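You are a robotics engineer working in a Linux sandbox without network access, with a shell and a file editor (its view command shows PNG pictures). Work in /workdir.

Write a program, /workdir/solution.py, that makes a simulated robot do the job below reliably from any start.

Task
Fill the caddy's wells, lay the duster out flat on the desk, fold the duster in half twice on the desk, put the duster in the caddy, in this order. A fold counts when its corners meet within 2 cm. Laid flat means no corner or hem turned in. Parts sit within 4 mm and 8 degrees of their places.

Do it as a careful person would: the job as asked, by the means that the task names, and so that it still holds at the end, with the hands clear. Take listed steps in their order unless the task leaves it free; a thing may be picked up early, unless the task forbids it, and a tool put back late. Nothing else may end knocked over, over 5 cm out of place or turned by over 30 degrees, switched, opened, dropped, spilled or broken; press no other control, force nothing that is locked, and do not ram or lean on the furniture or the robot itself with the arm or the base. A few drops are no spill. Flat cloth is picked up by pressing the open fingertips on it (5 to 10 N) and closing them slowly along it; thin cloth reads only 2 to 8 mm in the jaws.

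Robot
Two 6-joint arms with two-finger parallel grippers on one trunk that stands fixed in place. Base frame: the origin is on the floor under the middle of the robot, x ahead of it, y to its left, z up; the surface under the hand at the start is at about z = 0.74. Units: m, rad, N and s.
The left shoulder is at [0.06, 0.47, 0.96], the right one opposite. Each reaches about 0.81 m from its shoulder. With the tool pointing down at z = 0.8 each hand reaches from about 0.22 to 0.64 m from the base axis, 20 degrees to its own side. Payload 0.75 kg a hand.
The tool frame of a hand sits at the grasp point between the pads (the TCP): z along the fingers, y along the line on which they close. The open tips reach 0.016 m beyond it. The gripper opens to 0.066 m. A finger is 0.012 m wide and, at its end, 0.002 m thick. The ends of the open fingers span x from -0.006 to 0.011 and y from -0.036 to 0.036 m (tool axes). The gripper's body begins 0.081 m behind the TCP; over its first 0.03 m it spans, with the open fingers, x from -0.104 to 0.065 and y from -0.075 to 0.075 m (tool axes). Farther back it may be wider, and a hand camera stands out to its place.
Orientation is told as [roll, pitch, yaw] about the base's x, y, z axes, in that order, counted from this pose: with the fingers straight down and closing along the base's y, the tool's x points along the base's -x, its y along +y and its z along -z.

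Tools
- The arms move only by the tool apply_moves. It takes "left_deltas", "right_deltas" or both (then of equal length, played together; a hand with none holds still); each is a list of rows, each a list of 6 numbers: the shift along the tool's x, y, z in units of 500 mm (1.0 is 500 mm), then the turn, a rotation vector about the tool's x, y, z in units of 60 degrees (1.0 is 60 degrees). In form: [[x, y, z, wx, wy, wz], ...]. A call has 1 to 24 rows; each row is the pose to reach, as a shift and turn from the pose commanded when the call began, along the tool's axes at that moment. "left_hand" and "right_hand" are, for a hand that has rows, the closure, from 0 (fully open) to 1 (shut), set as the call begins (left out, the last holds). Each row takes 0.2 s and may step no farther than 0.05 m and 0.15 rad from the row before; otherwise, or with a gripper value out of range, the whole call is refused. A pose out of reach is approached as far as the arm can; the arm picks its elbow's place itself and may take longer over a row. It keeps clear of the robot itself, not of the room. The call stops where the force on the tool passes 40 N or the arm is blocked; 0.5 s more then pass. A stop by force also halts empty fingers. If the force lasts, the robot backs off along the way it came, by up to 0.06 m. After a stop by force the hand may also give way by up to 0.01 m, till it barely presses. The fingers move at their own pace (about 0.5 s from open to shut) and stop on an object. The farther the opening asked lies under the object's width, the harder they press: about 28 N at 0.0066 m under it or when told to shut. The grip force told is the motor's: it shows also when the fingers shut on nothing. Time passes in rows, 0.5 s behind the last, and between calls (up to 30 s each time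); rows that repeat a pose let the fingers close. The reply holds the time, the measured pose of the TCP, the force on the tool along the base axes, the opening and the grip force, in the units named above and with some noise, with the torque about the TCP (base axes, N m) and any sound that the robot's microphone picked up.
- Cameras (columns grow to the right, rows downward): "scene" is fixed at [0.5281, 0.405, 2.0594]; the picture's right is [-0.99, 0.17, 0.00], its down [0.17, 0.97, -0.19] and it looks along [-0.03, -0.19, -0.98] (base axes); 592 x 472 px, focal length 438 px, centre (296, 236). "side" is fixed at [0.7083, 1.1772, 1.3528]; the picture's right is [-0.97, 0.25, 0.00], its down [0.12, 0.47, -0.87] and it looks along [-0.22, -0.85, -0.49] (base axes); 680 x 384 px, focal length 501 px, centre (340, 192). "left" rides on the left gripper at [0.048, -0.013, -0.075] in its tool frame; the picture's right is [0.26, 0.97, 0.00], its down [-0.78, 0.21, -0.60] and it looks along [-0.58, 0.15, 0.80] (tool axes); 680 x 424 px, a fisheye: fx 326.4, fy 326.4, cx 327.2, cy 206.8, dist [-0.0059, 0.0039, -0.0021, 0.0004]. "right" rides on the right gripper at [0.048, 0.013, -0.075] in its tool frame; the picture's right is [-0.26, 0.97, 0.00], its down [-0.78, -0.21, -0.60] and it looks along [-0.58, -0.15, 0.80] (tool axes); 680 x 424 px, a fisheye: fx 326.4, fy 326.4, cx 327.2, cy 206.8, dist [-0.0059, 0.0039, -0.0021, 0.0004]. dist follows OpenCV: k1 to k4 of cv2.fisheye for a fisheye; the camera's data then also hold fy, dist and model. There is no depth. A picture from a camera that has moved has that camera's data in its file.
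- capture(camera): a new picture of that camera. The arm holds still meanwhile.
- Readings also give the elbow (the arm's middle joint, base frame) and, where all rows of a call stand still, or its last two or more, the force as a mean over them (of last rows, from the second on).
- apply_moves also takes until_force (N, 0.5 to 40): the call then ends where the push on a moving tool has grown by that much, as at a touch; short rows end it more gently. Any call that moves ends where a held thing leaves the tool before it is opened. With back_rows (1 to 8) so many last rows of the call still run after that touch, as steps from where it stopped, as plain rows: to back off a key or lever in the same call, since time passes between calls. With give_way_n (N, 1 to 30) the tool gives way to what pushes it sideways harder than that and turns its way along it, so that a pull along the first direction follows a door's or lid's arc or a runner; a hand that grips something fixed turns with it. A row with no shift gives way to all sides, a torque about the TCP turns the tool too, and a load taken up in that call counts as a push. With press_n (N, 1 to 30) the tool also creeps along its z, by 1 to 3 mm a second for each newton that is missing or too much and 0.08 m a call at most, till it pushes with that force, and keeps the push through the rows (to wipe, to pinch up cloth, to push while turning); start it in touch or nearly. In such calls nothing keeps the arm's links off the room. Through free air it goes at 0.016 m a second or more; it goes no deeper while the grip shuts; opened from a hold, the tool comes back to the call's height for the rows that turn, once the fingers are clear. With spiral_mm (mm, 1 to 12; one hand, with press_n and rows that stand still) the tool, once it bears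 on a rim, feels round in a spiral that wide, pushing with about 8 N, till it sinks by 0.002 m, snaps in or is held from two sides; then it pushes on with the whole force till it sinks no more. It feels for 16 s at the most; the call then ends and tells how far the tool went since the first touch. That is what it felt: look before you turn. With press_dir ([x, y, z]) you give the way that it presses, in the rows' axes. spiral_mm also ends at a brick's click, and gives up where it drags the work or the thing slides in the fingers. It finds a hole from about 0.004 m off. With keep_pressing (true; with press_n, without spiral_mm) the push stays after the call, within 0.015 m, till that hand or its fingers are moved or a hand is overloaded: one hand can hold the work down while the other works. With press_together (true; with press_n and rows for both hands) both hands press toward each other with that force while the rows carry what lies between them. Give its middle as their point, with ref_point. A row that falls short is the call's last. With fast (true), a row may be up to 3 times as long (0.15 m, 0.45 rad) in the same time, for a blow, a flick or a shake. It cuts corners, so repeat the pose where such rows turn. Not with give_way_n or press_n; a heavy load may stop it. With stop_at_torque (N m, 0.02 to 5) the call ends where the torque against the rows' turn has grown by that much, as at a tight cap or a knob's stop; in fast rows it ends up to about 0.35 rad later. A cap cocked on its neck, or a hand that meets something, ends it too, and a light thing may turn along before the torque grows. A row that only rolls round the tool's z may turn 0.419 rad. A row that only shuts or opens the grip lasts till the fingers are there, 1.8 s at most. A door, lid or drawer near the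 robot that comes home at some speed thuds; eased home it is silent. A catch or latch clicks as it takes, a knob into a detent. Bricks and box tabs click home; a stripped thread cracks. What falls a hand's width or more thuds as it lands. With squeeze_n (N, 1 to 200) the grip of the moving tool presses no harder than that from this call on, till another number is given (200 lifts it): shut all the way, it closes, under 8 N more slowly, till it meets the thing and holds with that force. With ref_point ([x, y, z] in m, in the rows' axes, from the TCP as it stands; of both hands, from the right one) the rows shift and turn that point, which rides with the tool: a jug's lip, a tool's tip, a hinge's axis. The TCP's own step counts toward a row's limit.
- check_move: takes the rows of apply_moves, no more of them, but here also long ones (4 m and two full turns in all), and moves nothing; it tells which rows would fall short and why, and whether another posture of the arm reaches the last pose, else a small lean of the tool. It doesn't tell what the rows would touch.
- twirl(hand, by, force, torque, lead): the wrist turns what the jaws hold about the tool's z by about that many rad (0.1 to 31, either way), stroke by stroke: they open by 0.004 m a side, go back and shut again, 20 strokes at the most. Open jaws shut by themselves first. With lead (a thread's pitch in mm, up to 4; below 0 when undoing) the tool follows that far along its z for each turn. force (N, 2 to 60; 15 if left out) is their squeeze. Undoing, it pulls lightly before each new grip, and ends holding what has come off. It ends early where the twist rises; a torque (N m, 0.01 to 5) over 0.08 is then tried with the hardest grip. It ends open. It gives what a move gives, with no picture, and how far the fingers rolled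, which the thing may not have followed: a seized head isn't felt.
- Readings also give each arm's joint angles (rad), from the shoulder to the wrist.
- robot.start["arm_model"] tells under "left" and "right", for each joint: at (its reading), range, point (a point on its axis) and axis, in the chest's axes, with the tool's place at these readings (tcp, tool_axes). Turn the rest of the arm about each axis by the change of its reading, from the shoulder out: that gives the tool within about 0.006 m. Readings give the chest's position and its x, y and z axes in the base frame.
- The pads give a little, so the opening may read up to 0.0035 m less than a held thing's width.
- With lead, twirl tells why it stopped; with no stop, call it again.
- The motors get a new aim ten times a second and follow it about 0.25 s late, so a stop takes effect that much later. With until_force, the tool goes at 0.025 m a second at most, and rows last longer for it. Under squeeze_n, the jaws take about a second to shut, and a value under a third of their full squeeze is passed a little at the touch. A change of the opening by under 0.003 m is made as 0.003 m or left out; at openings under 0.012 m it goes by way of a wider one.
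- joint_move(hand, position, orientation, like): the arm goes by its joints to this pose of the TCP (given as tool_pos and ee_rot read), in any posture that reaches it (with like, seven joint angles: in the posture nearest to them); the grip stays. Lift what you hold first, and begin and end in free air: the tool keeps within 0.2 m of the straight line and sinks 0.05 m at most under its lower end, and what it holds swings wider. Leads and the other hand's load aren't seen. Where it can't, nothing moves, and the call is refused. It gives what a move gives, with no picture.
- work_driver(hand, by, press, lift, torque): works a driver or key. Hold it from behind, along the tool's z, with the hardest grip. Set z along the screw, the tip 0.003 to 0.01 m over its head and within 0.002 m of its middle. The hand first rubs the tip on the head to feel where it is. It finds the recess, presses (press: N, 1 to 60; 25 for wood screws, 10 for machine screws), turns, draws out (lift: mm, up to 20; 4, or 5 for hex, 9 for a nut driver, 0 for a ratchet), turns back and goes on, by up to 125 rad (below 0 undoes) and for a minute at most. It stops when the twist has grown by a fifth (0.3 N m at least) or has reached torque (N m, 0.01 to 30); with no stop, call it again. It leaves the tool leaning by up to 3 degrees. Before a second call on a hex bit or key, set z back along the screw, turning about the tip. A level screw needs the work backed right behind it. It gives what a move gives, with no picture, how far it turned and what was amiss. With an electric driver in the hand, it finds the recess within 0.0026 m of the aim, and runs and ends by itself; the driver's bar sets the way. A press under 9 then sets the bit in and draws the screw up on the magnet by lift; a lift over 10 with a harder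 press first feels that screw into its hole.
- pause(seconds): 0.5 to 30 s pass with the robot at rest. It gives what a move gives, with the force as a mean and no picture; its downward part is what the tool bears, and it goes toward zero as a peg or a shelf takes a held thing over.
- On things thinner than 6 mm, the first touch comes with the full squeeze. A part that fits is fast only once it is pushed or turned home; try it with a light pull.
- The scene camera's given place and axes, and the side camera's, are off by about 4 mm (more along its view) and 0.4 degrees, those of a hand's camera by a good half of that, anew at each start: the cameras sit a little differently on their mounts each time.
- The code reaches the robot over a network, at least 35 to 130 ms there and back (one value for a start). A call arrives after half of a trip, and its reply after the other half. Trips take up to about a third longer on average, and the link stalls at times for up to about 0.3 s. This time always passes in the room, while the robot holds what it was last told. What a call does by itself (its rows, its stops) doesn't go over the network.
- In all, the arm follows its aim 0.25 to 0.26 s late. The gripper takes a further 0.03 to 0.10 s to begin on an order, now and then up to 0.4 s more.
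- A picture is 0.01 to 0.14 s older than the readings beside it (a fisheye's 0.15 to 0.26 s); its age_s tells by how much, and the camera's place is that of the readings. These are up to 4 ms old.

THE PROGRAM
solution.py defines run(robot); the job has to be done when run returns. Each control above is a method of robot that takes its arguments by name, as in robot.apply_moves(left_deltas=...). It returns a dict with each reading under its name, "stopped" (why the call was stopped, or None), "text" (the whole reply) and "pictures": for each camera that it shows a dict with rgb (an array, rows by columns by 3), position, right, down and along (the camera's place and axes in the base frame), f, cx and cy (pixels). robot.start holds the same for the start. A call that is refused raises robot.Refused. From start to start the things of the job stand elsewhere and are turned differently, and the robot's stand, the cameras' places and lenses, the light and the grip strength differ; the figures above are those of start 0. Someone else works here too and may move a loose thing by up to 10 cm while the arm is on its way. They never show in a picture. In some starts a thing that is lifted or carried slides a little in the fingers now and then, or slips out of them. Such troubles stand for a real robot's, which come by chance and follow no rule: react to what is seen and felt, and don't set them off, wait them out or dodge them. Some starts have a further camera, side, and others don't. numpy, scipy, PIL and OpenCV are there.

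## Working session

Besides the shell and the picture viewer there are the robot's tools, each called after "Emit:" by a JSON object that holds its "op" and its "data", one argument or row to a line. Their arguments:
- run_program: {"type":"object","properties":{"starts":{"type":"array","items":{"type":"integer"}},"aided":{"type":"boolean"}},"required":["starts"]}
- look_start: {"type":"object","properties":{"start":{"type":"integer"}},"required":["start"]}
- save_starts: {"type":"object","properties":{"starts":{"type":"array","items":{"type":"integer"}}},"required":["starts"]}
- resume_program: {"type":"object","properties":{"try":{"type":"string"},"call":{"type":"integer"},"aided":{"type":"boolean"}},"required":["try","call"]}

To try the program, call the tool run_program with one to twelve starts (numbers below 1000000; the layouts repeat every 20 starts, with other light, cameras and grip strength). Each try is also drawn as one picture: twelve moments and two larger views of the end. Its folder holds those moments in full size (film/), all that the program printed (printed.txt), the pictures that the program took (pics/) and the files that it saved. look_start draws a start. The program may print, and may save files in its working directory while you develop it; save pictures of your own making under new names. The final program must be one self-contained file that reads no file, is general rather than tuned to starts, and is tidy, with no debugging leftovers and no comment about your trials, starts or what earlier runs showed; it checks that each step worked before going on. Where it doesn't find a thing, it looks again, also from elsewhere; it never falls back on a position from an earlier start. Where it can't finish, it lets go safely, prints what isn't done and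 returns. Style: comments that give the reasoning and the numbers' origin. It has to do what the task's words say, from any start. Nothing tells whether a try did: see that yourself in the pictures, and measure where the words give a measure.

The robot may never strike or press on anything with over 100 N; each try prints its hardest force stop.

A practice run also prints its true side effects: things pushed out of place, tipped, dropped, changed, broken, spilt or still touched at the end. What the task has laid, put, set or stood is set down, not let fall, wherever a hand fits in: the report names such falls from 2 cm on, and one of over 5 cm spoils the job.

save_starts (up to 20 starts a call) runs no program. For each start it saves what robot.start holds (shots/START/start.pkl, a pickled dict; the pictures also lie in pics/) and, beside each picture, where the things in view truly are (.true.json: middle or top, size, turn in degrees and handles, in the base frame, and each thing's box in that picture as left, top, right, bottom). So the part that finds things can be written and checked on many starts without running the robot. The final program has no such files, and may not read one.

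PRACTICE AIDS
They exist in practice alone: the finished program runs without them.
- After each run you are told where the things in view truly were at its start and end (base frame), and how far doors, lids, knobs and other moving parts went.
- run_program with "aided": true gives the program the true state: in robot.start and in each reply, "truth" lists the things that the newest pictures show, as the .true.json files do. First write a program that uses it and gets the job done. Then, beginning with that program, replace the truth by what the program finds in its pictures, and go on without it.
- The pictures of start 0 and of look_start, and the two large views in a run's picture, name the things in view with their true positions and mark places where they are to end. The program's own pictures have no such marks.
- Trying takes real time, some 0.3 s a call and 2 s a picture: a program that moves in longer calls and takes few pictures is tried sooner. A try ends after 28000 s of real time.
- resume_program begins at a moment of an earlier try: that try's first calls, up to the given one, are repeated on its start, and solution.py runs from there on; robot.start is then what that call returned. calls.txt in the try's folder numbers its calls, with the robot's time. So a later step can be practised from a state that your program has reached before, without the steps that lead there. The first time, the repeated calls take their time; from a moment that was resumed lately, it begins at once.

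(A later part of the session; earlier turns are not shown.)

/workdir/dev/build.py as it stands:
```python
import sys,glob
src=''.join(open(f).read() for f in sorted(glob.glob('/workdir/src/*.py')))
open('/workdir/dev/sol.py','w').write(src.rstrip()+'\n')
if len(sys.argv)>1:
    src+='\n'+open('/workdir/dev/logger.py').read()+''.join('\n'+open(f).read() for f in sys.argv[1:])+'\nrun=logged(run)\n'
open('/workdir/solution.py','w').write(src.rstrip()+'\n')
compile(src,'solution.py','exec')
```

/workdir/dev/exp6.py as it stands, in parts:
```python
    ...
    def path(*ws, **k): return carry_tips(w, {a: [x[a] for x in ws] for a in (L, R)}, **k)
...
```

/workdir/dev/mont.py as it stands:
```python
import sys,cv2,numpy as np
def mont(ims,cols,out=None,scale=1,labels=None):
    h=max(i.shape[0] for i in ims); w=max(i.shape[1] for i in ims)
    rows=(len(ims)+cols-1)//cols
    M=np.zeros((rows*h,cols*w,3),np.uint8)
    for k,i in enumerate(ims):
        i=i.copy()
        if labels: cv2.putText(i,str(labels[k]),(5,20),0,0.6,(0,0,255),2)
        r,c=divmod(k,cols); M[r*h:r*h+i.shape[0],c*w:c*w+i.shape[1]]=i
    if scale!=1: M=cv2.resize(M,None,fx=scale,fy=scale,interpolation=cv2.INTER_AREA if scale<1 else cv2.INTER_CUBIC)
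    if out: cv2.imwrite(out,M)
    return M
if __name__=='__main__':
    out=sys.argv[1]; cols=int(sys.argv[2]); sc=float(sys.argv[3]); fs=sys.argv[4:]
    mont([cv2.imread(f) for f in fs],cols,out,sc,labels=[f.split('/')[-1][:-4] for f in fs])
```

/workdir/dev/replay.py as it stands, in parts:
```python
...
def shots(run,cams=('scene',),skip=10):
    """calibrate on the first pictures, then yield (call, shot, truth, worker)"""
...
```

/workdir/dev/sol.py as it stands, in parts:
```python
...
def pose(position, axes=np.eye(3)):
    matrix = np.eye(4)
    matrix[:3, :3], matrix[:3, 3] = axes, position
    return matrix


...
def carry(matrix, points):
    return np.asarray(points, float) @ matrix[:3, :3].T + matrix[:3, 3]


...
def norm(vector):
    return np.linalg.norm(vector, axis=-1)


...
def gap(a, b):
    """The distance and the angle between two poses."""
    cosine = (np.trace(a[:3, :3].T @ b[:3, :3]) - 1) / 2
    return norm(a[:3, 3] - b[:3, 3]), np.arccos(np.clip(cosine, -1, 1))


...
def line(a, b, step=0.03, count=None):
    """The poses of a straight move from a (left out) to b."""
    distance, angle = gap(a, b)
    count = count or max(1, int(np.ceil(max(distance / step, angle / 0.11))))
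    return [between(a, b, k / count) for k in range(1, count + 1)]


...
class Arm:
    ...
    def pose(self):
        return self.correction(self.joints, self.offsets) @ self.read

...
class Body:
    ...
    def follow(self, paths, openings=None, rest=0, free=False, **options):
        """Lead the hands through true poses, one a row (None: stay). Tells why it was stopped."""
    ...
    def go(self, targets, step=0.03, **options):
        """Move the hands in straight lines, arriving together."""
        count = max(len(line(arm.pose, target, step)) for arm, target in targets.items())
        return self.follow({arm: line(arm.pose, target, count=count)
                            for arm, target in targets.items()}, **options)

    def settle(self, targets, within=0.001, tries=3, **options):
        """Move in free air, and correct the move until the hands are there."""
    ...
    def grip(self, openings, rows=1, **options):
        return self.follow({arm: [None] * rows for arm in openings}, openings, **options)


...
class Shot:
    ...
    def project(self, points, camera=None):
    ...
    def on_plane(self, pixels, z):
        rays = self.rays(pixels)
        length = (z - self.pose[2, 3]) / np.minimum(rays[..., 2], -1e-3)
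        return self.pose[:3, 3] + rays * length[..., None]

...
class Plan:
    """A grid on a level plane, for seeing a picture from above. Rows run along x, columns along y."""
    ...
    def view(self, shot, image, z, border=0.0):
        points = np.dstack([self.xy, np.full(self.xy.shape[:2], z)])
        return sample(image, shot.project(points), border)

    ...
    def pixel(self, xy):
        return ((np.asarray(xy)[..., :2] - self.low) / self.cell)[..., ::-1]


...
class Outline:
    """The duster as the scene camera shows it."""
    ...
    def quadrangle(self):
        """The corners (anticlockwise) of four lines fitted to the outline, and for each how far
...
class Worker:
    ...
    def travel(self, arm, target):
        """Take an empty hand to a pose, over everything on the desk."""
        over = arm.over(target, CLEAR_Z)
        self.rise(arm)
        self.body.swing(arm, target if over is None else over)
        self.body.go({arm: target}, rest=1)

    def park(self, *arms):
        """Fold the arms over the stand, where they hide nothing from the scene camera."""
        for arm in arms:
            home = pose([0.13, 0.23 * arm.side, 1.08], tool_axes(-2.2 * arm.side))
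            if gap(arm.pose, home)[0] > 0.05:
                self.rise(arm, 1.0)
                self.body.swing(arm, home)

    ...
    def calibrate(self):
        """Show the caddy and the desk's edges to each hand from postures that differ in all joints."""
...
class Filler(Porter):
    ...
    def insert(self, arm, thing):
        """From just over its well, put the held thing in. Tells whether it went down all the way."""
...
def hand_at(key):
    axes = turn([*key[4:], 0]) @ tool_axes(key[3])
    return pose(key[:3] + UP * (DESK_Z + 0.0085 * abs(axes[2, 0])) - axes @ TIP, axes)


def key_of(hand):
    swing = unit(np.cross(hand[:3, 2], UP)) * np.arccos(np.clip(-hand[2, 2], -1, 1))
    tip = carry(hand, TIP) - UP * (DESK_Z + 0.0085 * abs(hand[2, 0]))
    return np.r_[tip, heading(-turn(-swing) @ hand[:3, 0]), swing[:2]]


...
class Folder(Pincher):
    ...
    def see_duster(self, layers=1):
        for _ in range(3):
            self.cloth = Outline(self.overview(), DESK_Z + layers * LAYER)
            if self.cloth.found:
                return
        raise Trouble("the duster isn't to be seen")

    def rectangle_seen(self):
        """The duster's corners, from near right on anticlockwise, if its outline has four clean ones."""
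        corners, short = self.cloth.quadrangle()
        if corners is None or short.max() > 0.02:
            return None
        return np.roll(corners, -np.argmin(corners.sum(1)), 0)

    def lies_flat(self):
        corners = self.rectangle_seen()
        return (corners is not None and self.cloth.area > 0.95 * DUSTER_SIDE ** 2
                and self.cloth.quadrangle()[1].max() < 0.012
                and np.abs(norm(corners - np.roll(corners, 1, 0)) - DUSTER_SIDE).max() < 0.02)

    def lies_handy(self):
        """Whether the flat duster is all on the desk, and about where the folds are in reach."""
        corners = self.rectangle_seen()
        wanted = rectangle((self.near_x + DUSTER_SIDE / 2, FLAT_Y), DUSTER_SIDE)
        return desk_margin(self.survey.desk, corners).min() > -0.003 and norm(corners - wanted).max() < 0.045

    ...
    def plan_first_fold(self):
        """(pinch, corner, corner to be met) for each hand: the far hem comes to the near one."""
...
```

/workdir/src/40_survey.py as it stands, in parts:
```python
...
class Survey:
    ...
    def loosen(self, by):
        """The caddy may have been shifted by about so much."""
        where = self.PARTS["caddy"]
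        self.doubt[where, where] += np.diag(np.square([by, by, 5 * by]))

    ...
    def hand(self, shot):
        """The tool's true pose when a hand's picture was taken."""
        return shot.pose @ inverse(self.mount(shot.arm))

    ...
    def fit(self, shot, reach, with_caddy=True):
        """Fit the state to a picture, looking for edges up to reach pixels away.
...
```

Emit:
{"op": "run_program", "data": {
  "starts": [60,66,69,71,77,80,86,91],
  "aided": true
}}

```text
start 60: the program ran to its end; ended at 513 s after 346 calls; force stops 0; side effects: none; picture: runs/014_start60/film.png
truly, at the start (base frame, m): caddy middle [0.658, -0.248, 0.76], turned 158.0 degrees; polish bottle middle [0.416, -0.306, 0.797], turned 150.0 degrees; pot brush middle [0.317, -0.331, 0.776], turned -156.0 degrees; pumice block middle [0.409, -0.189, 0.775], turned -67.0 degrees; dry sponge middle [0.377, -0.412, 0.782], turned -104.0 degrees; duster middle [0.425, 0.208, 0.762], its own corners [[0.549, 0.235, 0.761], [0.466, 0.282, 0.743], [0.351, 0.147, 0.744], [0.496, 0.093, 0.743]], 28% lying open; desk top [0.599, 0.09, 0.74], turned 90.0 degrees; caddy top [0.671, -0.216, 0.745], turned 158.0 degrees
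truly, at the end (base frame, m): caddy middle [0.658, -0.248, 0.76], turned 158.0 degrees; polish bottle middle [0.416, -0.306, 0.797], turned 150.0 degrees; pot brush middle [0.317, -0.331, 0.776], turned -156.0 degrees; pumice block middle [0.409, -0.189, 0.775], turned -67.0 degrees; dry sponge middle [0.377, -0.412, 0.782], turned -104.0 degrees; duster middle [0.726, -0.205, 0.768], its own corners [[0.609, -0.246, 0.781], [0.855, -0.127, 0.743], [0.686, -0.118, 0.752], [0.594, -0.24, 0.748]], 30% lying open; desk top [0.599, 0.09, 0.74], turned 90.0 degrees; caddy top [0.671, -0.216, 0.745], turned 158.0 degrees
at 0.35
267   418s flat (311,316,310,308) at (286,-23) 0.28] [drag  l0/w8.7 0.54] [drag  l0/w3.8 0.64] [lift  r0/w4.2 l8/w3.8 0.89] [lift  r20/w3.4 l8/w3.0 1.00] [lift  r0/w3.0 l0/w3.0 1.00] [lift  r11/w3.0 l0/w3.8 1.00] [lift  r8/w3.8 l0/w4.2 1.00] [lift  r8/w3.0 l0/w4.2 1.00] [lift  r20/w3.4 l0/w4.2 1.00] [lift  r17/w3.8 l0/w4.2 1.00] [lift  r0/w11.0 l0/w3.8 1.00] [lift  r0/w4.2 l0/w4.2 1.00]
297   453s fold1 (-20,3,0) (-10,5,6) (164,319,155,308)  r42/w2.7 l8/w3.4 sh (9,4) sh (17,12)
318   478s fold2 (-21,7,0) (-2,2,13) (8,26,21) (159,159,162,161)  l0/w10.6 sh (13,14)
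346   513s stow True (-92,-122,-4) (-77,-128,29) (169,-9,-9) top 0.817 fz [14]  r0/w2.7

start 66: the program ran to its end; ended at 303 s after 215 calls; force stops 0; side effects: none; picture: runs/014_start66/film.png
truly, at the start (base frame, m): caddy middle [0.623, -0.329, 0.76], turned -35.0 degrees; polish bottle middle [0.379, -0.306, 0.797], turned -153.0 degrees; pot brush middle [0.301, -0.269, 0.776], turned 94.0 degrees; pumice block middle [0.356, -0.467, 0.775], turned 30.0 degrees; dry sponge middle [0.331, -0.196, 0.782], turned -90.0 degrees; duster middle [0.492, 0.225, 0.76], its own corners [[0.621, 0.19, 0.761], [0.573, 0.285, 0.743], [0.414, 0.207, 0.743], [0.491, 0.087, 0.746]], 29% lying open; desk top [0.599, -0.01, 0.74], turned 90.0 degrees; caddy top [0.603, -0.357, 0.745], turned -35.0 degrees
truly, at the end (base frame, m): caddy middle [0.623, -0.329, 0.76], turned -35.0 degrees; polish bottle middle [0.379, -0.306, 0.797], turned -153.0 degrees; pot brush middle [0.301, -0.269, 0.776], turned 94.0 degrees; pumice block middle [0.356, -0.467, 0.775], turned 30.0 degrees; dry sponge middle [0.331, -0.196, 0.782], turned -90.0 degrees; duster middle [0.565, -0.31, 0.775], its own corners [[0.629, -0.453, 0.748], [0.617, -0.444, 0.756], [0.525, -0.307, 0.748], [0.618, -0.299, 0.748]], 26% lying open; desk top [0.599, -0.01, 0.74], turned 90.0 degrees; caddy top [0.603, -0.357, 0.745], turned -35.0 degrees
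at 0.5
139   210s flat (312,315,312,311) at (295,-33) 0.29] [drag  l0/w5.9 0.58] [lift  r0/w6.6 l31/w2.6 0.76] [lift  r5/w4.0 l0/w2.6 0.90] [lift  r34/w7.9 l0/w13.5 1.00] [lift  r20/w4.0 l0/w3.6 1.00]
167   245s fold1 (-9,-1,2) (-3,-5,16) (156,317,153,315)  r40/w3.0 l8/w4.0 sh (10,-7) sh (18,-2)
188   268s fold2 (-11,-2,1) (-12,-24,5) (-9,-13,20) (155,152,158,165)  l0/w6.6 sh None
215   303s stow True (93,8,0) (104,-146,0) (92,-137,8) top 0.82  r0/w5.9

start 69: the program ran to its end; ended at 113 s after 79 calls; force stops 1, the hardest at 40 N; side effects: none; picture: runs/014_start69/film.png
truly, at the start (base frame, m): caddy middle [0.653, -0.268, 0.76], turned 165.0 degrees; polish bottle middle [0.432, -0.348, 0.797], turned 115.0 degrees; pot brush middle [0.434, -0.488, 0.776], turned 166.0 degrees; pumice block middle [0.383, -0.275, 0.775], turned 69.0 degrees; dry sponge middle [0.385, -0.127, 0.782], turned 84.0 degrees; duster middle [0.479, 0.211, 0.762], its own corners [[0.598, 0.245, 0.757], [0.526, 0.29, 0.743], [0.4, 0.142, 0.744], [0.565, 0.116, 0.743]], 29% lying open; desk top [0.649, 0.04, 0.74], turned 90.0 degrees; caddy top [0.662, -0.236, 0.745], turned 165.0 degrees
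truly, at the end (base frame, m): caddy middle [0.653, -0.268, 0.76], turned 165.0 degrees; polish bottle middle [0.432, -0.348, 0.797], turned 115.0 degrees; pot brush middle [0.434, -0.488, 0.776], turned 166.0 degrees; pumice block middle [0.383, -0.275, 0.775], turned 69.0 degrees; dry sponge middle [0.385, -0.127, 0.782], turned 84.0 degrees; duster middle [0.453, 0.141, 0.743], its own corners [[0.293, 0.289, 0.753], [0.601, 0.3, 0.752], [0.612, -0.013, 0.743], [0.299, -0.015, 0.753]], 100% lying open; desk top [0.649, 0.04, 0.74], turned 90.0 degrees; caddy top [0.662, -0.236, 0.745], turned 165.0 degrees
at 0.5
  [call 68 stopped: in row 1 (right hand): the force on the tool passed its limit ]
 79   112s END 0.29] [drag  l0/w3.5 0.54] [drag  l0/w3.7 0.92] [lift  r25/w3.9 l5/w3.9 1.00] [drag
<run_path>.Trouble: no hand can take hold of the duster
 [('run', 2130), ('cloth_job', 2120), ('spread', 1957), ('drag_corner', 2109), ('drag_corner', 1945)]

start 71: the program ran to its end; ended at 294 s after 198 calls; force stops 0; side effects: none; picture: runs/014_start71/film.png
truly, at the start (base frame, m): caddy middle [0.577, -0.308, 0.76], turned 28.0 degrees; polish bottle middle [0.288, -0.269, 0.797], turned 147.0 degrees; pot brush middle [0.414, -0.58, 0.776], turned -7.0 degrees; pumice block middle [0.355, -0.372, 0.775], turned -104.0 degrees; dry sponge middle [0.304, -0.118, 0.782], turned 93.0 degrees; duster middle [0.437, 0.124, 0.766], its own corners [[0.548, 0.073, 0.743], [0.5, 0.184, 0.743], [0.372, 0.111, 0.743], [0.437, -0.011, 0.751]], 23% lying open; desk top [0.549, -0.06, 0.74], turned 90.0 degrees; caddy top [0.593, -0.339, 0.745], turned 28.0 degrees
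truly, at the end (base frame, m): caddy middle [0.577, -0.308, 0.76], turned 28.0 degrees; polish bottle middle [0.288, -0.269, 0.797], turned 147.0 degrees; pot brush middle [0.414, -0.58, 0.776], turned -7.0 degrees; pumice block middle [0.355, -0.372, 0.775], turned -104.0 degrees; dry sponge middle [0.303, -0.118, 0.782], turned 93.0 degrees; duster middle [0.346, 0.105, 0.747], its own corners [[0.294, 0.266, 0.743], [0.328, 0.275, 0.744], [0.251, -0.022, 0.743], [0.225, -0.033, 0.747]], 55% lying open; desk top [0.549, -0.06, 0.74], turned 90.0 degrees; caddy top [0.593, -0.339, 0.745], turned 28.0 degrees
at 0.35
172   262s flat (310,315,311,313) at (291,-31) 0.23] [drag MISS l0/w46.1/noshift 0.23] [drag  l0/w4.0 0.57] [drag  l0/w7.9 0.82] [lift  r0/w7.9 l20/w4.0 0.79] [lift  r20/w4.0 l6/w4.3 0.88] [lift  r28/w6.5 l0/w14.0 0.95] [lift  r22/w4.0 l0/w3.6 0.97] [lift  r20/w4.0 l0/w3.2 0.99]
198   294s fold1 (-26,-11,4) (-34,-9,-1) None  r40/w3.6 l4/w2.9 sh (1,2) sh None
TypeError: cannot unpack non-iterable NoneType object
 [('run', 2130), ('cloth_job', 2124), ('plan_second_fold', 1972)]

start 77: the program ran to its end; ended at 198 s after 156 calls; force stops 0; side effects: none; picture: runs/014_start77/film.png
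truly, at the start (base frame, m): caddy middle [0.672, -0.3, 0.76], turned -30.0 degrees; polish bottle middle [0.451, -0.355, 0.797], turned 84.0 degrees; pot brush middle [0.386, -0.222, 0.776], turned 171.0 degrees; pumice block middle [0.361, -0.353, 0.775], turned 14.0 degrees; dry sponge middle [0.325, -0.127, 0.782], turned -92.0 degrees; duster middle [0.38, 0.298, 0.762], its own corners [[0.5, 0.239, 0.757], [0.471, 0.332, 0.743], [0.297, 0.296, 0.744], [0.324, 0.173, 0.757]], 28% lying open; desk top [0.549, 0.04, 0.74], turned 90.0 degrees; caddy top [0.655, -0.329, 0.745], turned -30.0 degrees
truly, at the end (base frame, m): caddy middle [0.672, -0.3, 0.76], turned -30.0 degrees; polish bottle middle [0.451, -0.355, 0.797], turned 84.0 degrees; pot brush middle [0.386, -0.222, 0.776], turned 171.0 degrees; pumice block middle [0.361, -0.353, 0.775], turned 14.0 degrees; dry sponge middle [0.325, -0.127, 0.782], turned -92.0 degrees; duster middle [0.63, -0.273, 0.775], its own corners [[0.653, -0.424, 0.748], [0.625, -0.413, 0.761], [0.585, -0.273, 0.748], [0.65, -0.301, 0.749]], 28% lying open; desk top [0.549, 0.04, 0.74], turned 90.0 degrees; caddy top [0.655, -0.329, 0.745], turned -30.0 degrees
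at 0.5
 83   114s flat (317,317,309,310) at (285,-35) 0.28] [drag  l0/w7.0 0.50] [lift  r0/w6.4 l0/w4.0 0.71] [lift  r0/w3.6 l8/w3.2 1.00]
108   144s fold1 (-14,-2,0) (-5,-4,16) (156,315,152,312)  r45/w3.2 l0/w4.0 sh (16,-7) sh (15,-2)
129   166s fold2 (-15,-3,0) (-9,-27,11) (-2,-17,25) (152,156,156,167)  l0/w9.8 sh None
156   198s stow True (65,-28,1) (68,-151,0) (40,-140,13) top 0.831  r0/w6.0

start 80: the program ran to its end; ended at 309 s after 207 calls; force stops 1, the hardest at 40 N; side effects: none; picture: runs/014_start80/film.png
truly, at the start (base frame, m): caddy middle [0.658, -0.248, 0.76], turned 158.0 degrees; polish bottle middle [0.415, -0.307, 0.797], turned 150.0 degrees; pot brush middle [0.317, -0.331, 0.776], turned -156.0 degrees; pumice block middle [0.409, -0.189, 0.775], turned -67.0 degrees; dry sponge middle [0.377, -0.412, 0.782], turned -104.0 degrees; duster middle [0.425, 0.207, 0.762], its own corners [[0.549, 0.235, 0.761], [0.466, 0.282, 0.743], [0.351, 0.147, 0.744], [0.496, 0.093, 0.743]], 28% lying open; desk top [0.599, 0.09, 0.74], turned 90.0 degrees; caddy top [0.671, -0.217, 0.745], turned 158.0 degrees
truly, at the end (base frame, m): caddy middle [0.659, -0.248, 0.76], turned 158.0 degrees; polish bottle middle [0.415, -0.307, 0.797], turned 150.0 degrees; pot brush middle [0.317, -0.331, 0.776], turned -156.0 degrees; pumice block middle [0.409, -0.189, 0.775], turned -67.0 degrees; dry sponge middle [0.377, -0.412, 0.782], turned -104.0 degrees; duster middle [0.34, 0.045, 0.753], its own corners [[0.243, -0.024, 0.747], [0.246, -0.015, 0.761], [0.267, 0.002, 0.743], [0.248, 0.001, 0.747]], 28% lying open; desk top [0.599, 0.09, 0.74], turned 90.0 degrees; caddy top [0.671, -0.217, 0.745], turned 158.0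 degrees
at 0.5
159   253s flat (306,312,310,308) at (284,-24) 0.28] [drag  l0/w6.1 0.51] [drag  l0/w3.6 0.69] [lift  r0/w2.5 l10/w4.3 0.82] [lift  r17/w3.6 l0/w2.9 0.90] [lift  r25/w8.3 l0/w13.0 0.87] [lift  r17/w3.6 l0/w2.9 1.00] [lift  r0/w3.6 l0/w5.0 1.00]
  [call 170 stopped: in row 1 (right hand): the force on the tool passed its limit ]
187   287s fold1 (-19,0,5) (-6,-7,5) (155,312,148,317)  r28/w3.2 l8/w2.5 sh (-7,-2) sh (20,1)
207   309s fold2 (-19,-1,4) (-24,-26,4) (-21,-17,18) (163,165,151,169)  l0/w6.8 sh None
TypeError: cannot unpack non-iterable NoneType object
 [('run', 2130), ('cloth_job', 2126), ('stow', 2040)]

start 86: the program ran to its end; ended at 269 s after 193 calls; force stops 0; side effects: none; picture: runs/014_start86/film.png
truly, at the start (base frame, m): caddy middle [0.623, -0.329, 0.76], turned -35.0 degrees; polish bottle middle [0.379, -0.306, 0.797], turned -153.0 degrees; pot brush middle [0.301, -0.269, 0.776], turned 94.0 degrees; pumice block middle [0.356, -0.467, 0.775], turned 30.0 degrees; dry sponge middle [0.331, -0.196, 0.782], turned -90.0 degrees; duster middle [0.492, 0.225, 0.76], its own corners [[0.621, 0.19, 0.761], [0.573, 0.285, 0.743], [0.414, 0.207, 0.743], [0.491, 0.087, 0.746]], 29% lying open; desk top [0.599, -0.01, 0.74], turned 90.0 degrees; caddy top [0.603, -0.357, 0.745], turned -35.0 degrees
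truly, at the end (base frame, m): caddy middle [0.623, -0.329, 0.76], turned -35.0 degrees; polish bottle middle [0.379, -0.306, 0.797], turned -153.0 degrees; pot brush middle [0.301, -0.269, 0.776], turned 94.0 degrees; pumice block middle [0.356, -0.467, 0.775], turned 30.0 degrees; dry sponge middle [0.331, -0.196, 0.782], turned -90.0 degrees; duster middle [0.604, -0.327, 0.764], its own corners [[0.614, -0.45, 0.76], [0.633, -0.439, 0.748], [0.606, -0.45, 0.748], [0.511, -0.332, 0.748]], 27% lying open; desk top [0.599, -0.01, 0.74], turned 90.0 degrees; caddy top [0.603, -0.357, 0.745], turned -35.0 degrees
at 0.35
124   181s flat (305,315,310,310) at (275,-16) 0.29] [drag  l2/w2.6 0.70] [drag  l0/w4.2 0.89] [drag  l0/w3.9 0.90] [drag  l0/w3.4 0.91] [lift  r34/w4.2 l10/w3.6 0.99] [lift  r22/w3.6 l34/w3.6 0.99]
149   210s fold1 (-1,2,6) (6,-14,11) (154,315,154,306)  r25/w2.6 l8/w2.3 sh (12,-8) sh (13,-2)
169   238s fold2 (0,1,6) (24,-21,12) (14,-2,31) (165,150,155,160)  l0/w7.8 sh (8,6)
193   269s stow True (95,-118,0) (122,-107,0) (103,-118,12) top 0.811  r0/w5.5

start 91: the program ran to its end; ended at 297 s after 218 calls; force stops 0; side effects: none; picture: runs/014_start91/film.png
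truly, at the start (base frame, m): caddy middle [0.577, -0.308, 0.76], turned 28.0 degrees; polish bottle middle [0.288, -0.269, 0.797], turned 147.0 degrees; pot brush middle [0.414, -0.58, 0.776], turned -7.0 degrees; pumice block middle [0.355, -0.372, 0.775], turned -104.0 degrees; dry sponge middle [0.304, -0.118, 0.782], turned 93.0 degrees; duster middle [0.437, 0.124, 0.766], its own corners [[0.548, 0.073, 0.743], [0.5, 0.184, 0.743], [0.372, 0.111, 0.743], [0.437, -0.011, 0.751]], 23% lying open; desk top [0.549, -0.06, 0.74], turned 90.0 degrees; caddy top [0.593, -0.339, 0.745], turned 28.0 degrees
truly, at the end (base frame, m): caddy middle [0.577, -0.308, 0.76], turned 28.0 degrees; polish bottle middle [0.288, -0.269, 0.797], turned 147.0 degrees; pot brush middle [0.414, -0.58, 0.776], turned -7.0 degrees; pumice block middle [0.355, -0.372, 0.775], turned -104.0 degrees; dry sponge middle [0.284, -0.124, 0.755], turned -79.0 degrees; duster middle [0.576, -0.39, 0.768], its own corners [[0.644, -0.26, 0.748], [0.649, -0.274, 0.752], [0.634, -0.502, 0.748], [0.656, -0.451, 0.784]], 35% lying open; desk top [0.549, -0.06, 0.74], turned 90.0 degrees; caddy top [0.593, -0.339, 0.745], turned 28.0 degrees
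at 0.5
145   210s flat (308,313,308,305) at (297,-27) 0.23] [drag  l0/w4.1 0.64] [drag  l0/w8.8 0.84] [lift  r0/w4.6 l28/w2.6 0.92] [lift  r14/w4.1 l13/w4.3 0.94] [lift  r0/w3.1 l0/w6.8 0.98] [lift  r0/w2.7 l0/w3.2 0.98]
171   240s fold1 (66,38,43) (-10,-7,2) (159,317,146,297)  r37/w2.6 l5/w2.6 sh (-16,-2) sh (19,7)
190   261s fold2 (48,12,9) (-16,-3,18) (-5,10,22) (159,158,155,156)  l0/w6.0 sh None
218   297s stow True (22,51,36) (10,242,0) (15,228,4) top 0.81  r48/w4.4
```

```bash
cd /workdir && ls runs/014_start66/pics/*.png | tail -26 | xargs -n1 basename | tr '\n' ' '; ls runs/014_start86/pics/*.png | tail -26 | xargs -n1 basename | tr '\n' ' ';  ls runs/014_start77/pics/*.png | tail -32 | xargs -n1 basename | tr '\n' ' '
```

```text
170_right.png 173_left.png 182_right.png 183_left.png 186_left.png 187_right.png 188_scene.png 189_side.png 196_scene.png 200_left.png 208_left.png 210_left.png 211_right.png 212_scene.png 213_side.png 218_scene.png 222_right.png 233_left.png 234_right.png 235_scene.png 236_side.png 238_left.png 239_right.png 240_scene.png 241_side.png 246_scene.png 152_right.png 155_left.png 161_right.png 162_left.png 164_left.png 165_right.png 166_scene.png 167_side.png 174_scene.png 178_left.png 185_left.png 187_left.png 188_right.png 189_scene.png 190_side.png 195_scene.png 199_right.png 207_left.png 208_right.png 209_scene.png 210_side.png 212_left.png 213_right.png 214_scene.png 215_side.png 220_scene.png 056_right.png 060_left.png 075_scene.png 079_right.png 083_left.png 099_scene.png 103_right.png 107_left.png 113_right.png 114_left.png 116_left.png 117_right.png 118_scene.png 119_side.png 127_scene.png 131_left.png 139_left.png 141_left.png 142_right.png 143_scene.png 144_side.png 149_scene.png 153_right.png 165_left.png 166_right.png 167_scene.png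 168_side.png 170_left.png 171_right.png 172_scene.png 173_side.png 178_scene.png 
```

```bash
cd /workdir && python3 dev/mont.py a.png 3 0.75 runs/014_start66/pics/{182_right,183_left,186_left,187_right,189_side,208_left,210_left,213_side,222_right,234_right,236_side,239_right}.png && echo ok
```

```text
ok
```

View /workdir/a.png

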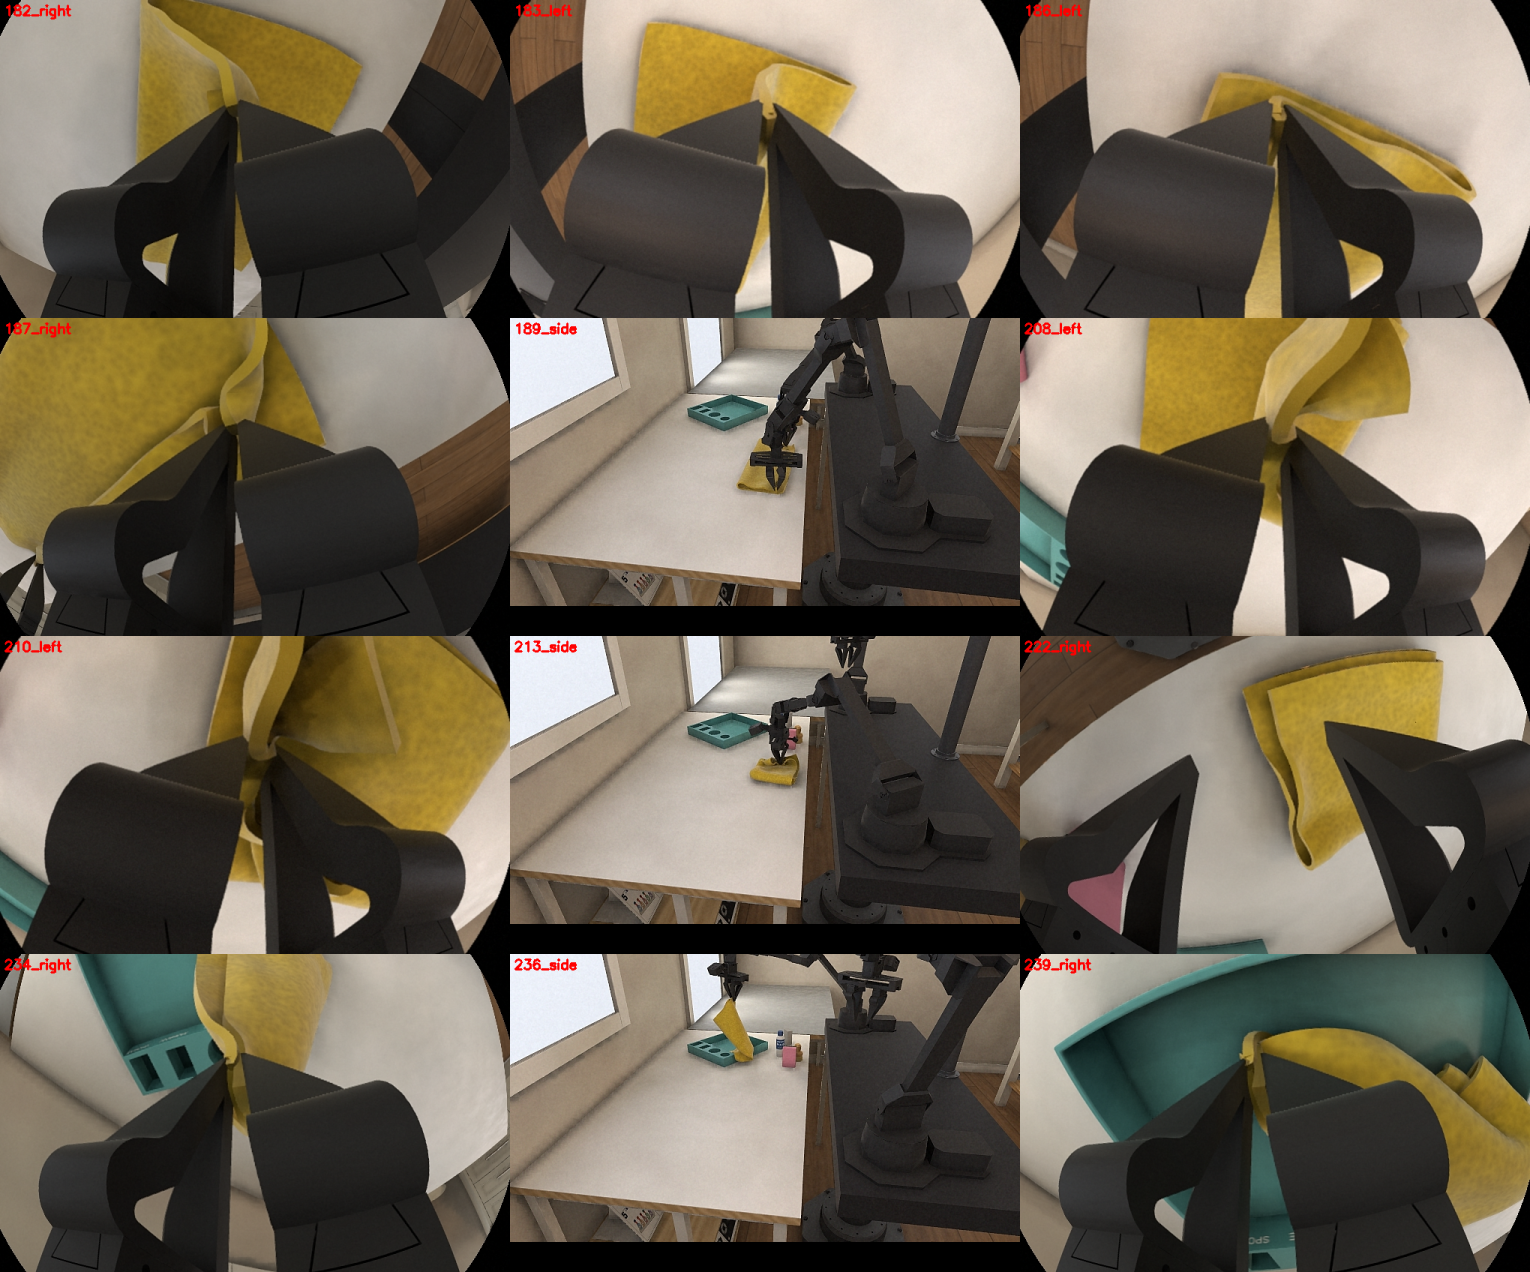

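```bash
cd /workdir && cat > dev/t_top.py <<'E'
import sys; sys.path.insert(0,'/workdir/dev')
from replay import *
import cv2
from mont import mont
ims=[];lab=[]
for run in sys.argv[1:]:
  prev=None
  for i,shot,T,w in shots(run,('scene','left','right')):
    if shot.arm is None:
        w.survey.loosen(.003); w.survey.fit(shot,6); prev=shot; continue
    if prev is None or T['duster']['lies_open']>.56 or i<100 or shot.arm.width<.04: continue
    K=np.array(T['duster']['own_corners'])
    if np.sort(sol.norm(K[:,None,:2]-K[:,:2]),1)[:,1].max()>.04: continue
    h=w.survey.hand(shot); tip=sol.carry(h,[0,0,0.07+0.016]); k=K[sol.norm(K[:,:2]-tip[:2]).argmin()]
    plan=sol.Plan(k[:2]-.06,k[:2]+.1,.0005)
    for s in (shot,prev):
        im=np.clip(plan.view(s,s.colour,.75)[...,::-1]*200,0,255).astype(np.uint8).copy()
        for kk in K: cv2.circle(im,tuple(np.int32(plan.pixel(s.on_plane(s.project(kk),.75)))),2,(255,0,0),-1)
        ims.append(im); lab.append(f'{run[4:]} {i}')
mont(ims[:20],5,'/workdir/a.png',1,lab)
E
python3 dev/t_top.py 014_start{60,66,77,86,91} && echo ok
```

```text
ok
```

View /workdir/a.png

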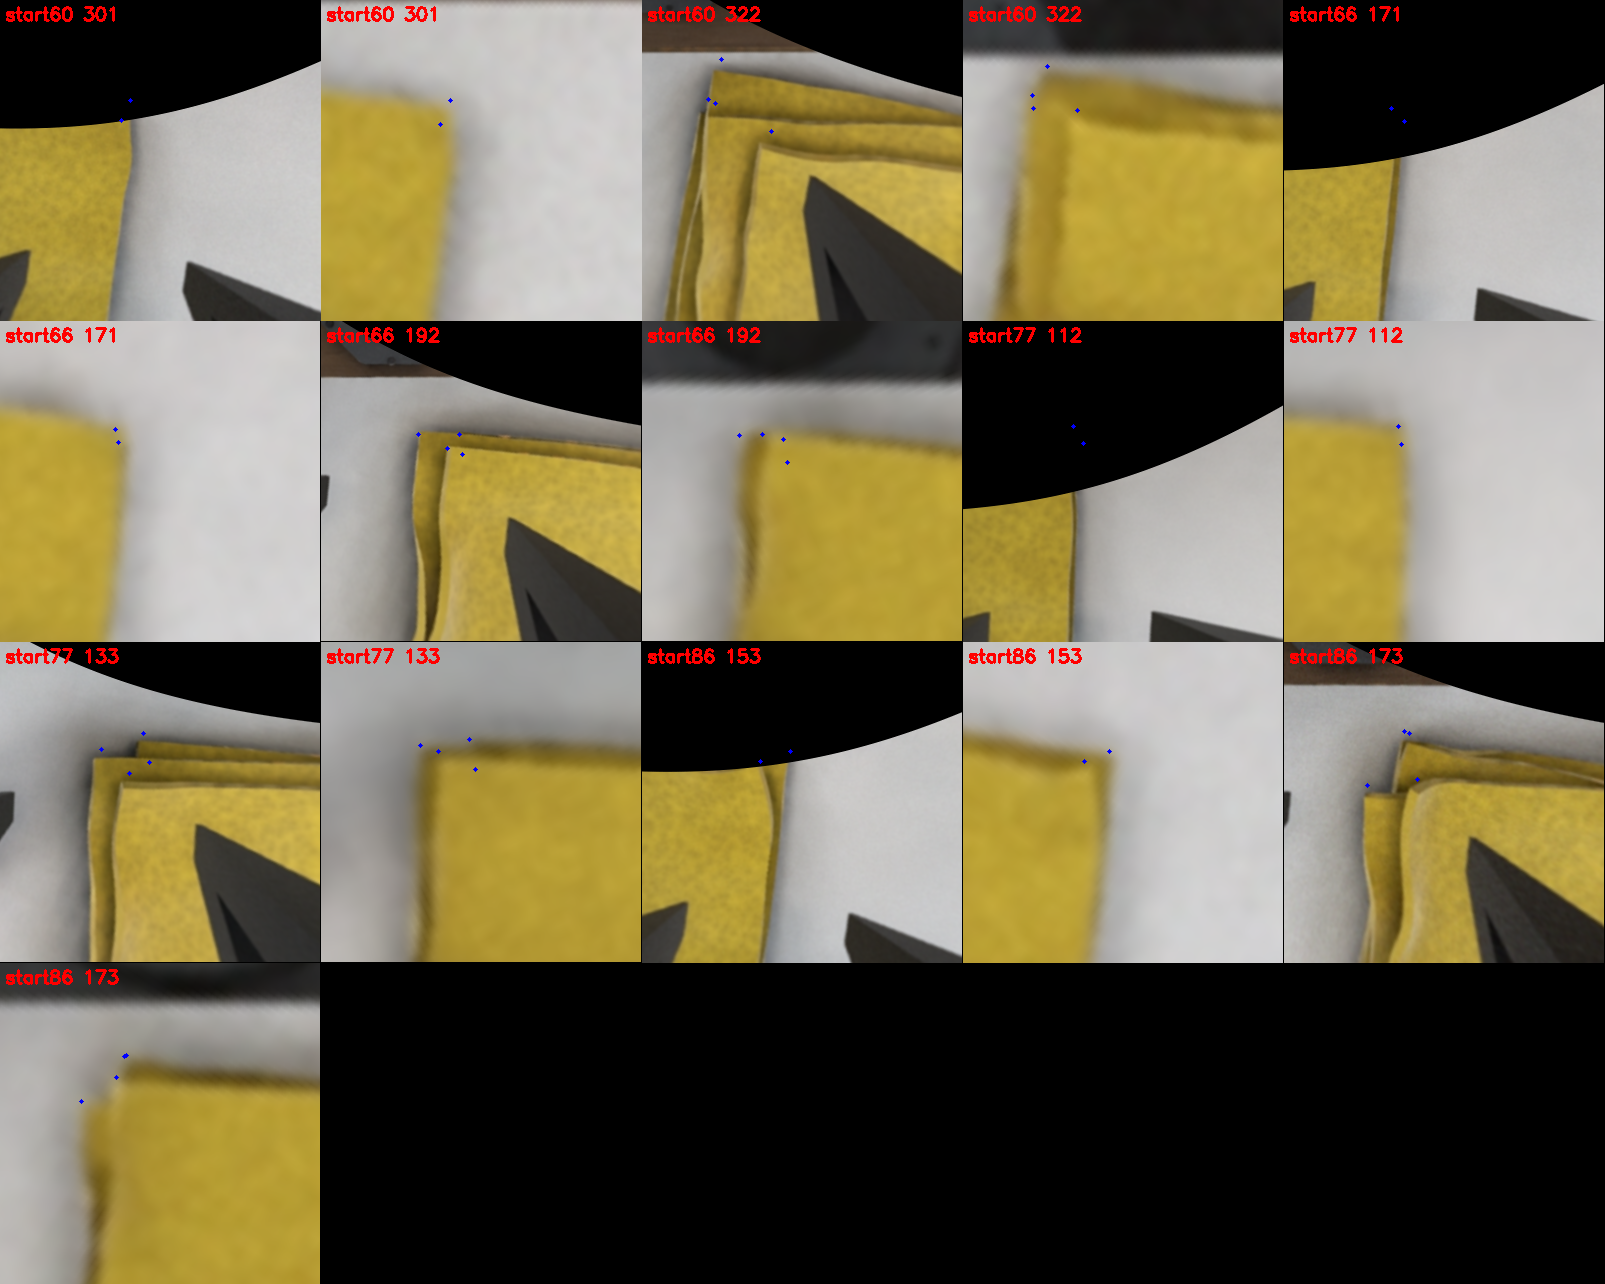

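```bash
cd /workdir && cat > dev/t_seq.py <<'E'
import sys; sys.path.insert(0,'/workdir/dev')
from replay import *
import cv2
from mont import mont
rows=[]
N=int(sys.argv[1])
for run in sys.argv[2:]:
  ims=[]
  for i,shot,T,w in shots(run):
    if sol.gap(w.left.pose,sol.pose([.13,.23,1.08]))[0]>.06: continue
    w.survey.loosen(.003); w.survey.fit(shot,6); o=sol.Outline(shot)
    plan=sol.Plan((.18,-.17),(.75,.45),.0035)
    im=np.clip(plan.view(shot,shot.colour,.745)[...,::-1]*200,0,255).astype(np.uint8).copy()
    for kk in T['duster']['own_corners']: cv2.circle(im,tuple(np.int32(plan.pixel(kk))),2,(255,0,0),-1)
    cv2.putText(im,'%s:%d %.2f'%(run[9:],i,T['duster']['lies_open']),(2,158),0,.4,(0,0,255),1)
    ims.append(im)
  ims=ims[1:N+1]; rows+=ims+[ims[0]*0]*(N-len(ims))
mont(rows,N,'/workdir/a.png',1)
E
python3 dev/t_seq.py 9 014_start{60,66,69,71,80,86,91} && echo ok
```

```text
ok
```

View /workdir/a.png

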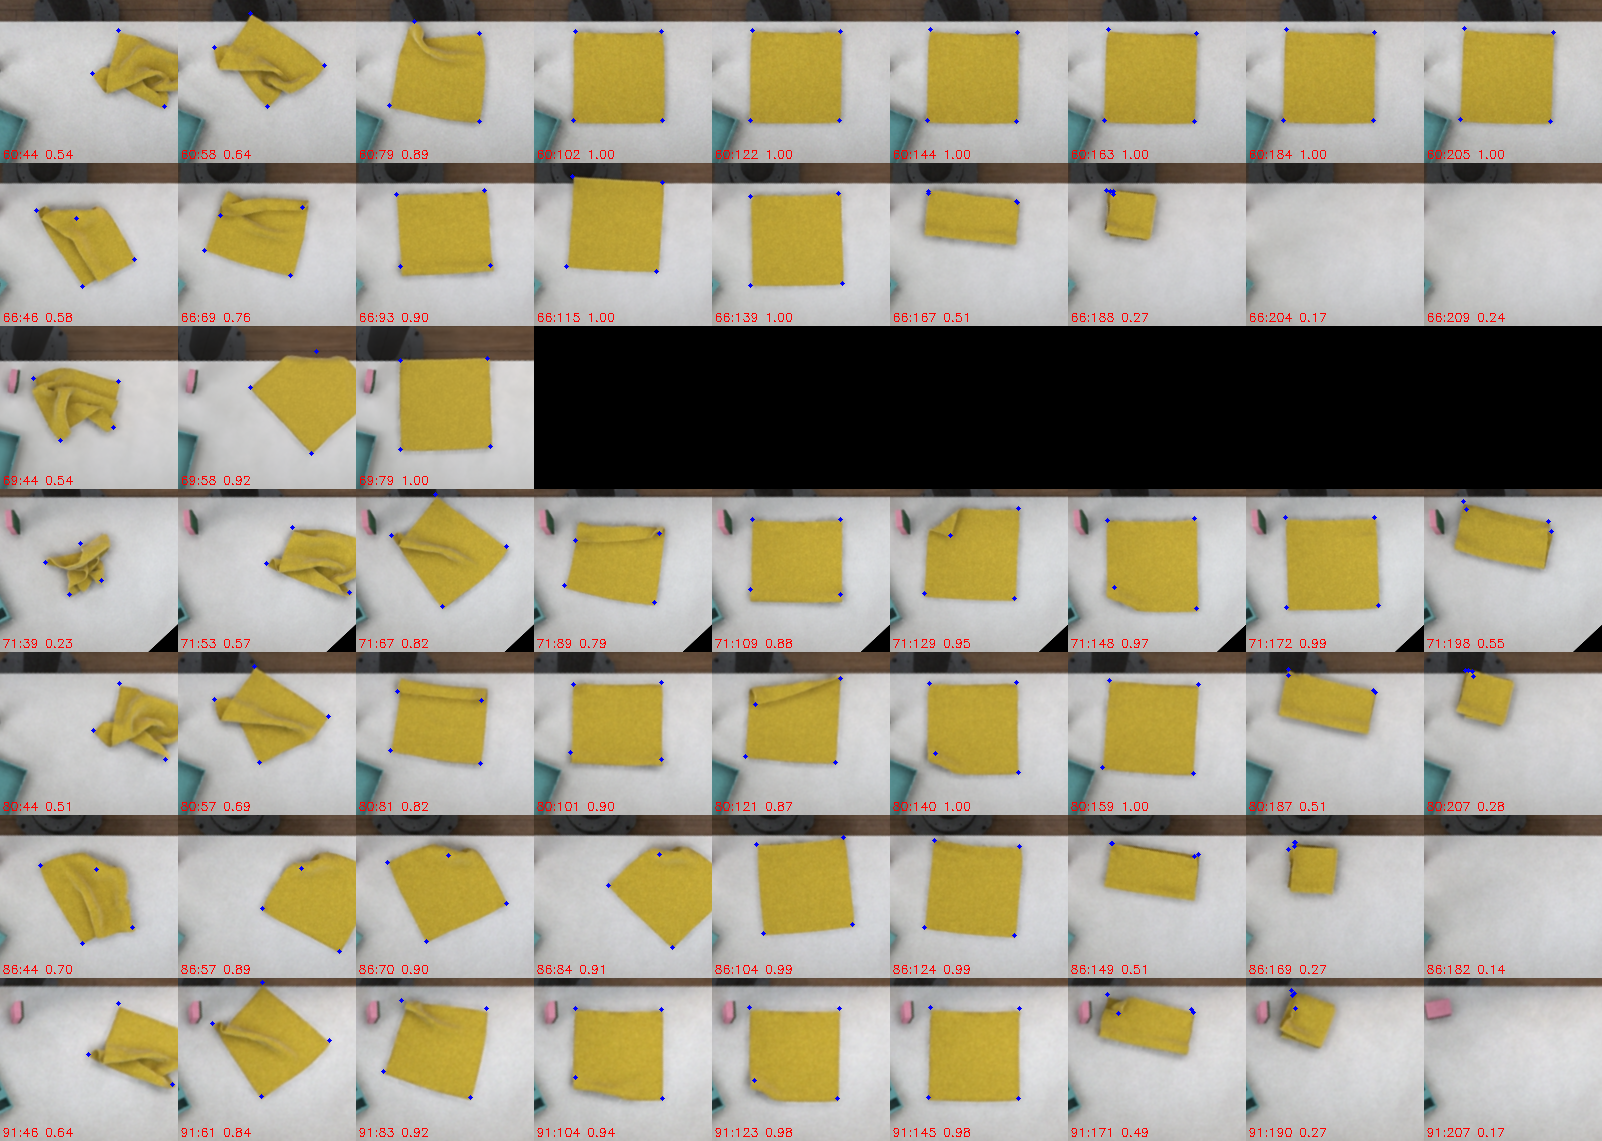

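```bash
cd /workdir && cat > dev/exp11.py <<'E'
def mm(*vs): return ' '.join('(%s)' % ','.join('%d' % round(x * 1000) for x in v) for v in vs)
def K():
    LOG.capture(camera='scene'); return np.array(LOG.T['duster']['own_corners'])
def slide(w, arm, spot, by, height, yaw):
    w.body.grip({arm: 0})
    h = lambda xy, z: hand_at(np.r_[xy, z, yaw, 0, 0])
    w.body.go({arm: h(spot, 0.06)}); w.body.settle({arm: h(spot, 0.03)}, 0.002, 2); f0 = arm.force[2]
    w.body.go({arm: h(spot, height)}, step=0.008, rest=1); a = key_of(arm.pose); f1 = arm.force[2]
    w.body.follow({arm: line(h(spot, height), h(spot + by, height), 0.005)}, rest=1); b = key_of(arm.pose); f2 = arm.force[2]
    w.body.go({arm: h(spot + by, 0.06)}, step=0.015)
    return 'z %.1f %.1f f %d %d %d moved %s' % (a[2] * 1000, b[2] * 1000, f0, f1, f2, mm(b[:2] - a[:2]))
def run(robot):
    w = Folder(robot); w.calibrate(); w.see_duster(2); c = w.rectangle_seen(); k = K()
    four = LOG.T['duster']['lies_open'] < .35
    for arm, corner, yaw in ((w.right, c[0], np.pi / 2), (w.left, c[3], -np.pi / 2))[:1 if four else 2]:
        I = np.argsort(norm(k[:, :2] - corner))[:4 if four else 2]; I = I[np.argsort(k[I, 2])]
        w.travel(arm, hand_at(np.r_[corner + [0.04, -0.04 * arm.side], 0.06, yaw, 0, 0]))
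        base = 0.018 if four else 0.009
        for by, depth in (((.015, 0), .003), ((-.015, 0), .003), ((0, .015), .003), ((0, -.015), .003), ((.015, 0), .008), ((-.015, 0), .008), ((0, .015), .008), ((0, -.015), .008)):
            spot = k[I[-1], :2] + [0.035, -0.035 * arm.side]
            t = slide(w, arm, spot, np.array(by), base - depth, yaw); k2 = K()
            print(arm.name[0], mm(by), depth, t, 'low..top', mm(*(k2 - k)[I, :2])); k = k2
        w.park(arm)
E
python3 dev/build.py dev/exp11.py; cat > dev/t_why.py <<'E'
import sys; sys.path.insert(0,'/workdir/dev')
from replay import *
for run in sys.argv[1:]:
  for i,shot,T,w0 in shots(run):
    if T['duster']['lies_open']<.96: continue
    w=sol.Folder.__new__(sol.Folder); w.__dict__=dict(w0.__dict__); w.survey.loosen(.003); w.survey.fit(shot,6); w.cloth=sol.Outline(shot)
    c,short=w.cloth.quadrangle()
    print(run[9:],i,T['duster']['lies_open'],'area %.3f'%(w.cloth.area/.313**2),(short*1000).round(),(sol.norm(c-np.roll(c,1,0))*1000).round(),w.lies_flat(),w.rectangle_seen() is not None and (w.lies_handy(),bool(w.plan_first_fold())))
E
python3 dev/t_why.py 014_start{60,66,69,71,80,86,91}
```

```text
60 102 1.0 area 1.014 [4. 4. 7. 7.] [311. 312. 317. 312.] True (np.True_, False)
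60 122 1.0 area 1.020 [5. 5. 7. 3.] [313. 314. 317. 314.] True (np.True_, False)
60 144 1.0 area 1.008 [4. 5. 8. 2.] [310. 312. 317. 310.] True (np.True_, False)
60 163 1.0 area 1.008 [5. 5. 6. 4.] [314. 313. 314. 309.] True (np.True_, False)
60 184 1.0 area 1.012 [3. 6. 5. 5.] [313. 313. 314. 312.] True (np.True_, False)
60 205 1.0 area 1.013 [3. 6. 5. 3.] [312. 315. 315. 311.] True (np.True_, False)
60 229 1.0 area 1.010 [5. 8. 4. 4.] [312. 315. 315. 311.] True (np.True_, False)
60 248 1.0 area 1.013 [2. 6. 6. 4.] [315. 314. 314. 311.] True (np.True_, False)
60 267 1.0 area 1.003 [1. 6. 6. 3.] [308. 312. 316. 310.] True (np.True_, True)
66 115 1.0 area 1.030 [2. 5. 3. 4.] [312. 318. 314. 320.] True (np.False_, True)
66 139 1.0 area 1.008 [6. 3. 5. 1.] [310. 312. 316. 312.] True (np.True_, True)
69 79 1.0 area 1.025 [7. 7. 7. 3.] [310. 319. 316. 318.] True (np.False_, False)
71 148 0.97 area 0.975 [ 4. 32. 10.  1.] [308. 297. 315. 320.] False False
71 172 0.99 area 1.000 [3. 3. 6. 2.] [311. 308. 315. 310.] True (np.True_, True)
80 140 1.0 area 0.969 [ 7. 32. 10.  4.] [309. 296. 313. 318.] False False
80 159 1.0 area 0.985 [3. 5. 5. 3.] [308. 306. 312. 310.] True (np.True_, True)
86 104 0.99 area 0.994 [6. 6. 6. 4.] [308. 312. 317. 306.] True (np.False_, False)
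86 124 0.99 area 0.990 [3. 6. 5. 7.] [310. 305. 315. 309.] True (np.True_, True)
91 123 0.98 area 0.962 [ 7. 35. 10.  0.] [312. 306. 304. 312.] False False
91 145 0.98 area 0.984 [4. 5. 7. 2.] [305. 309. 313. 308.] True (np.True_, True)
```

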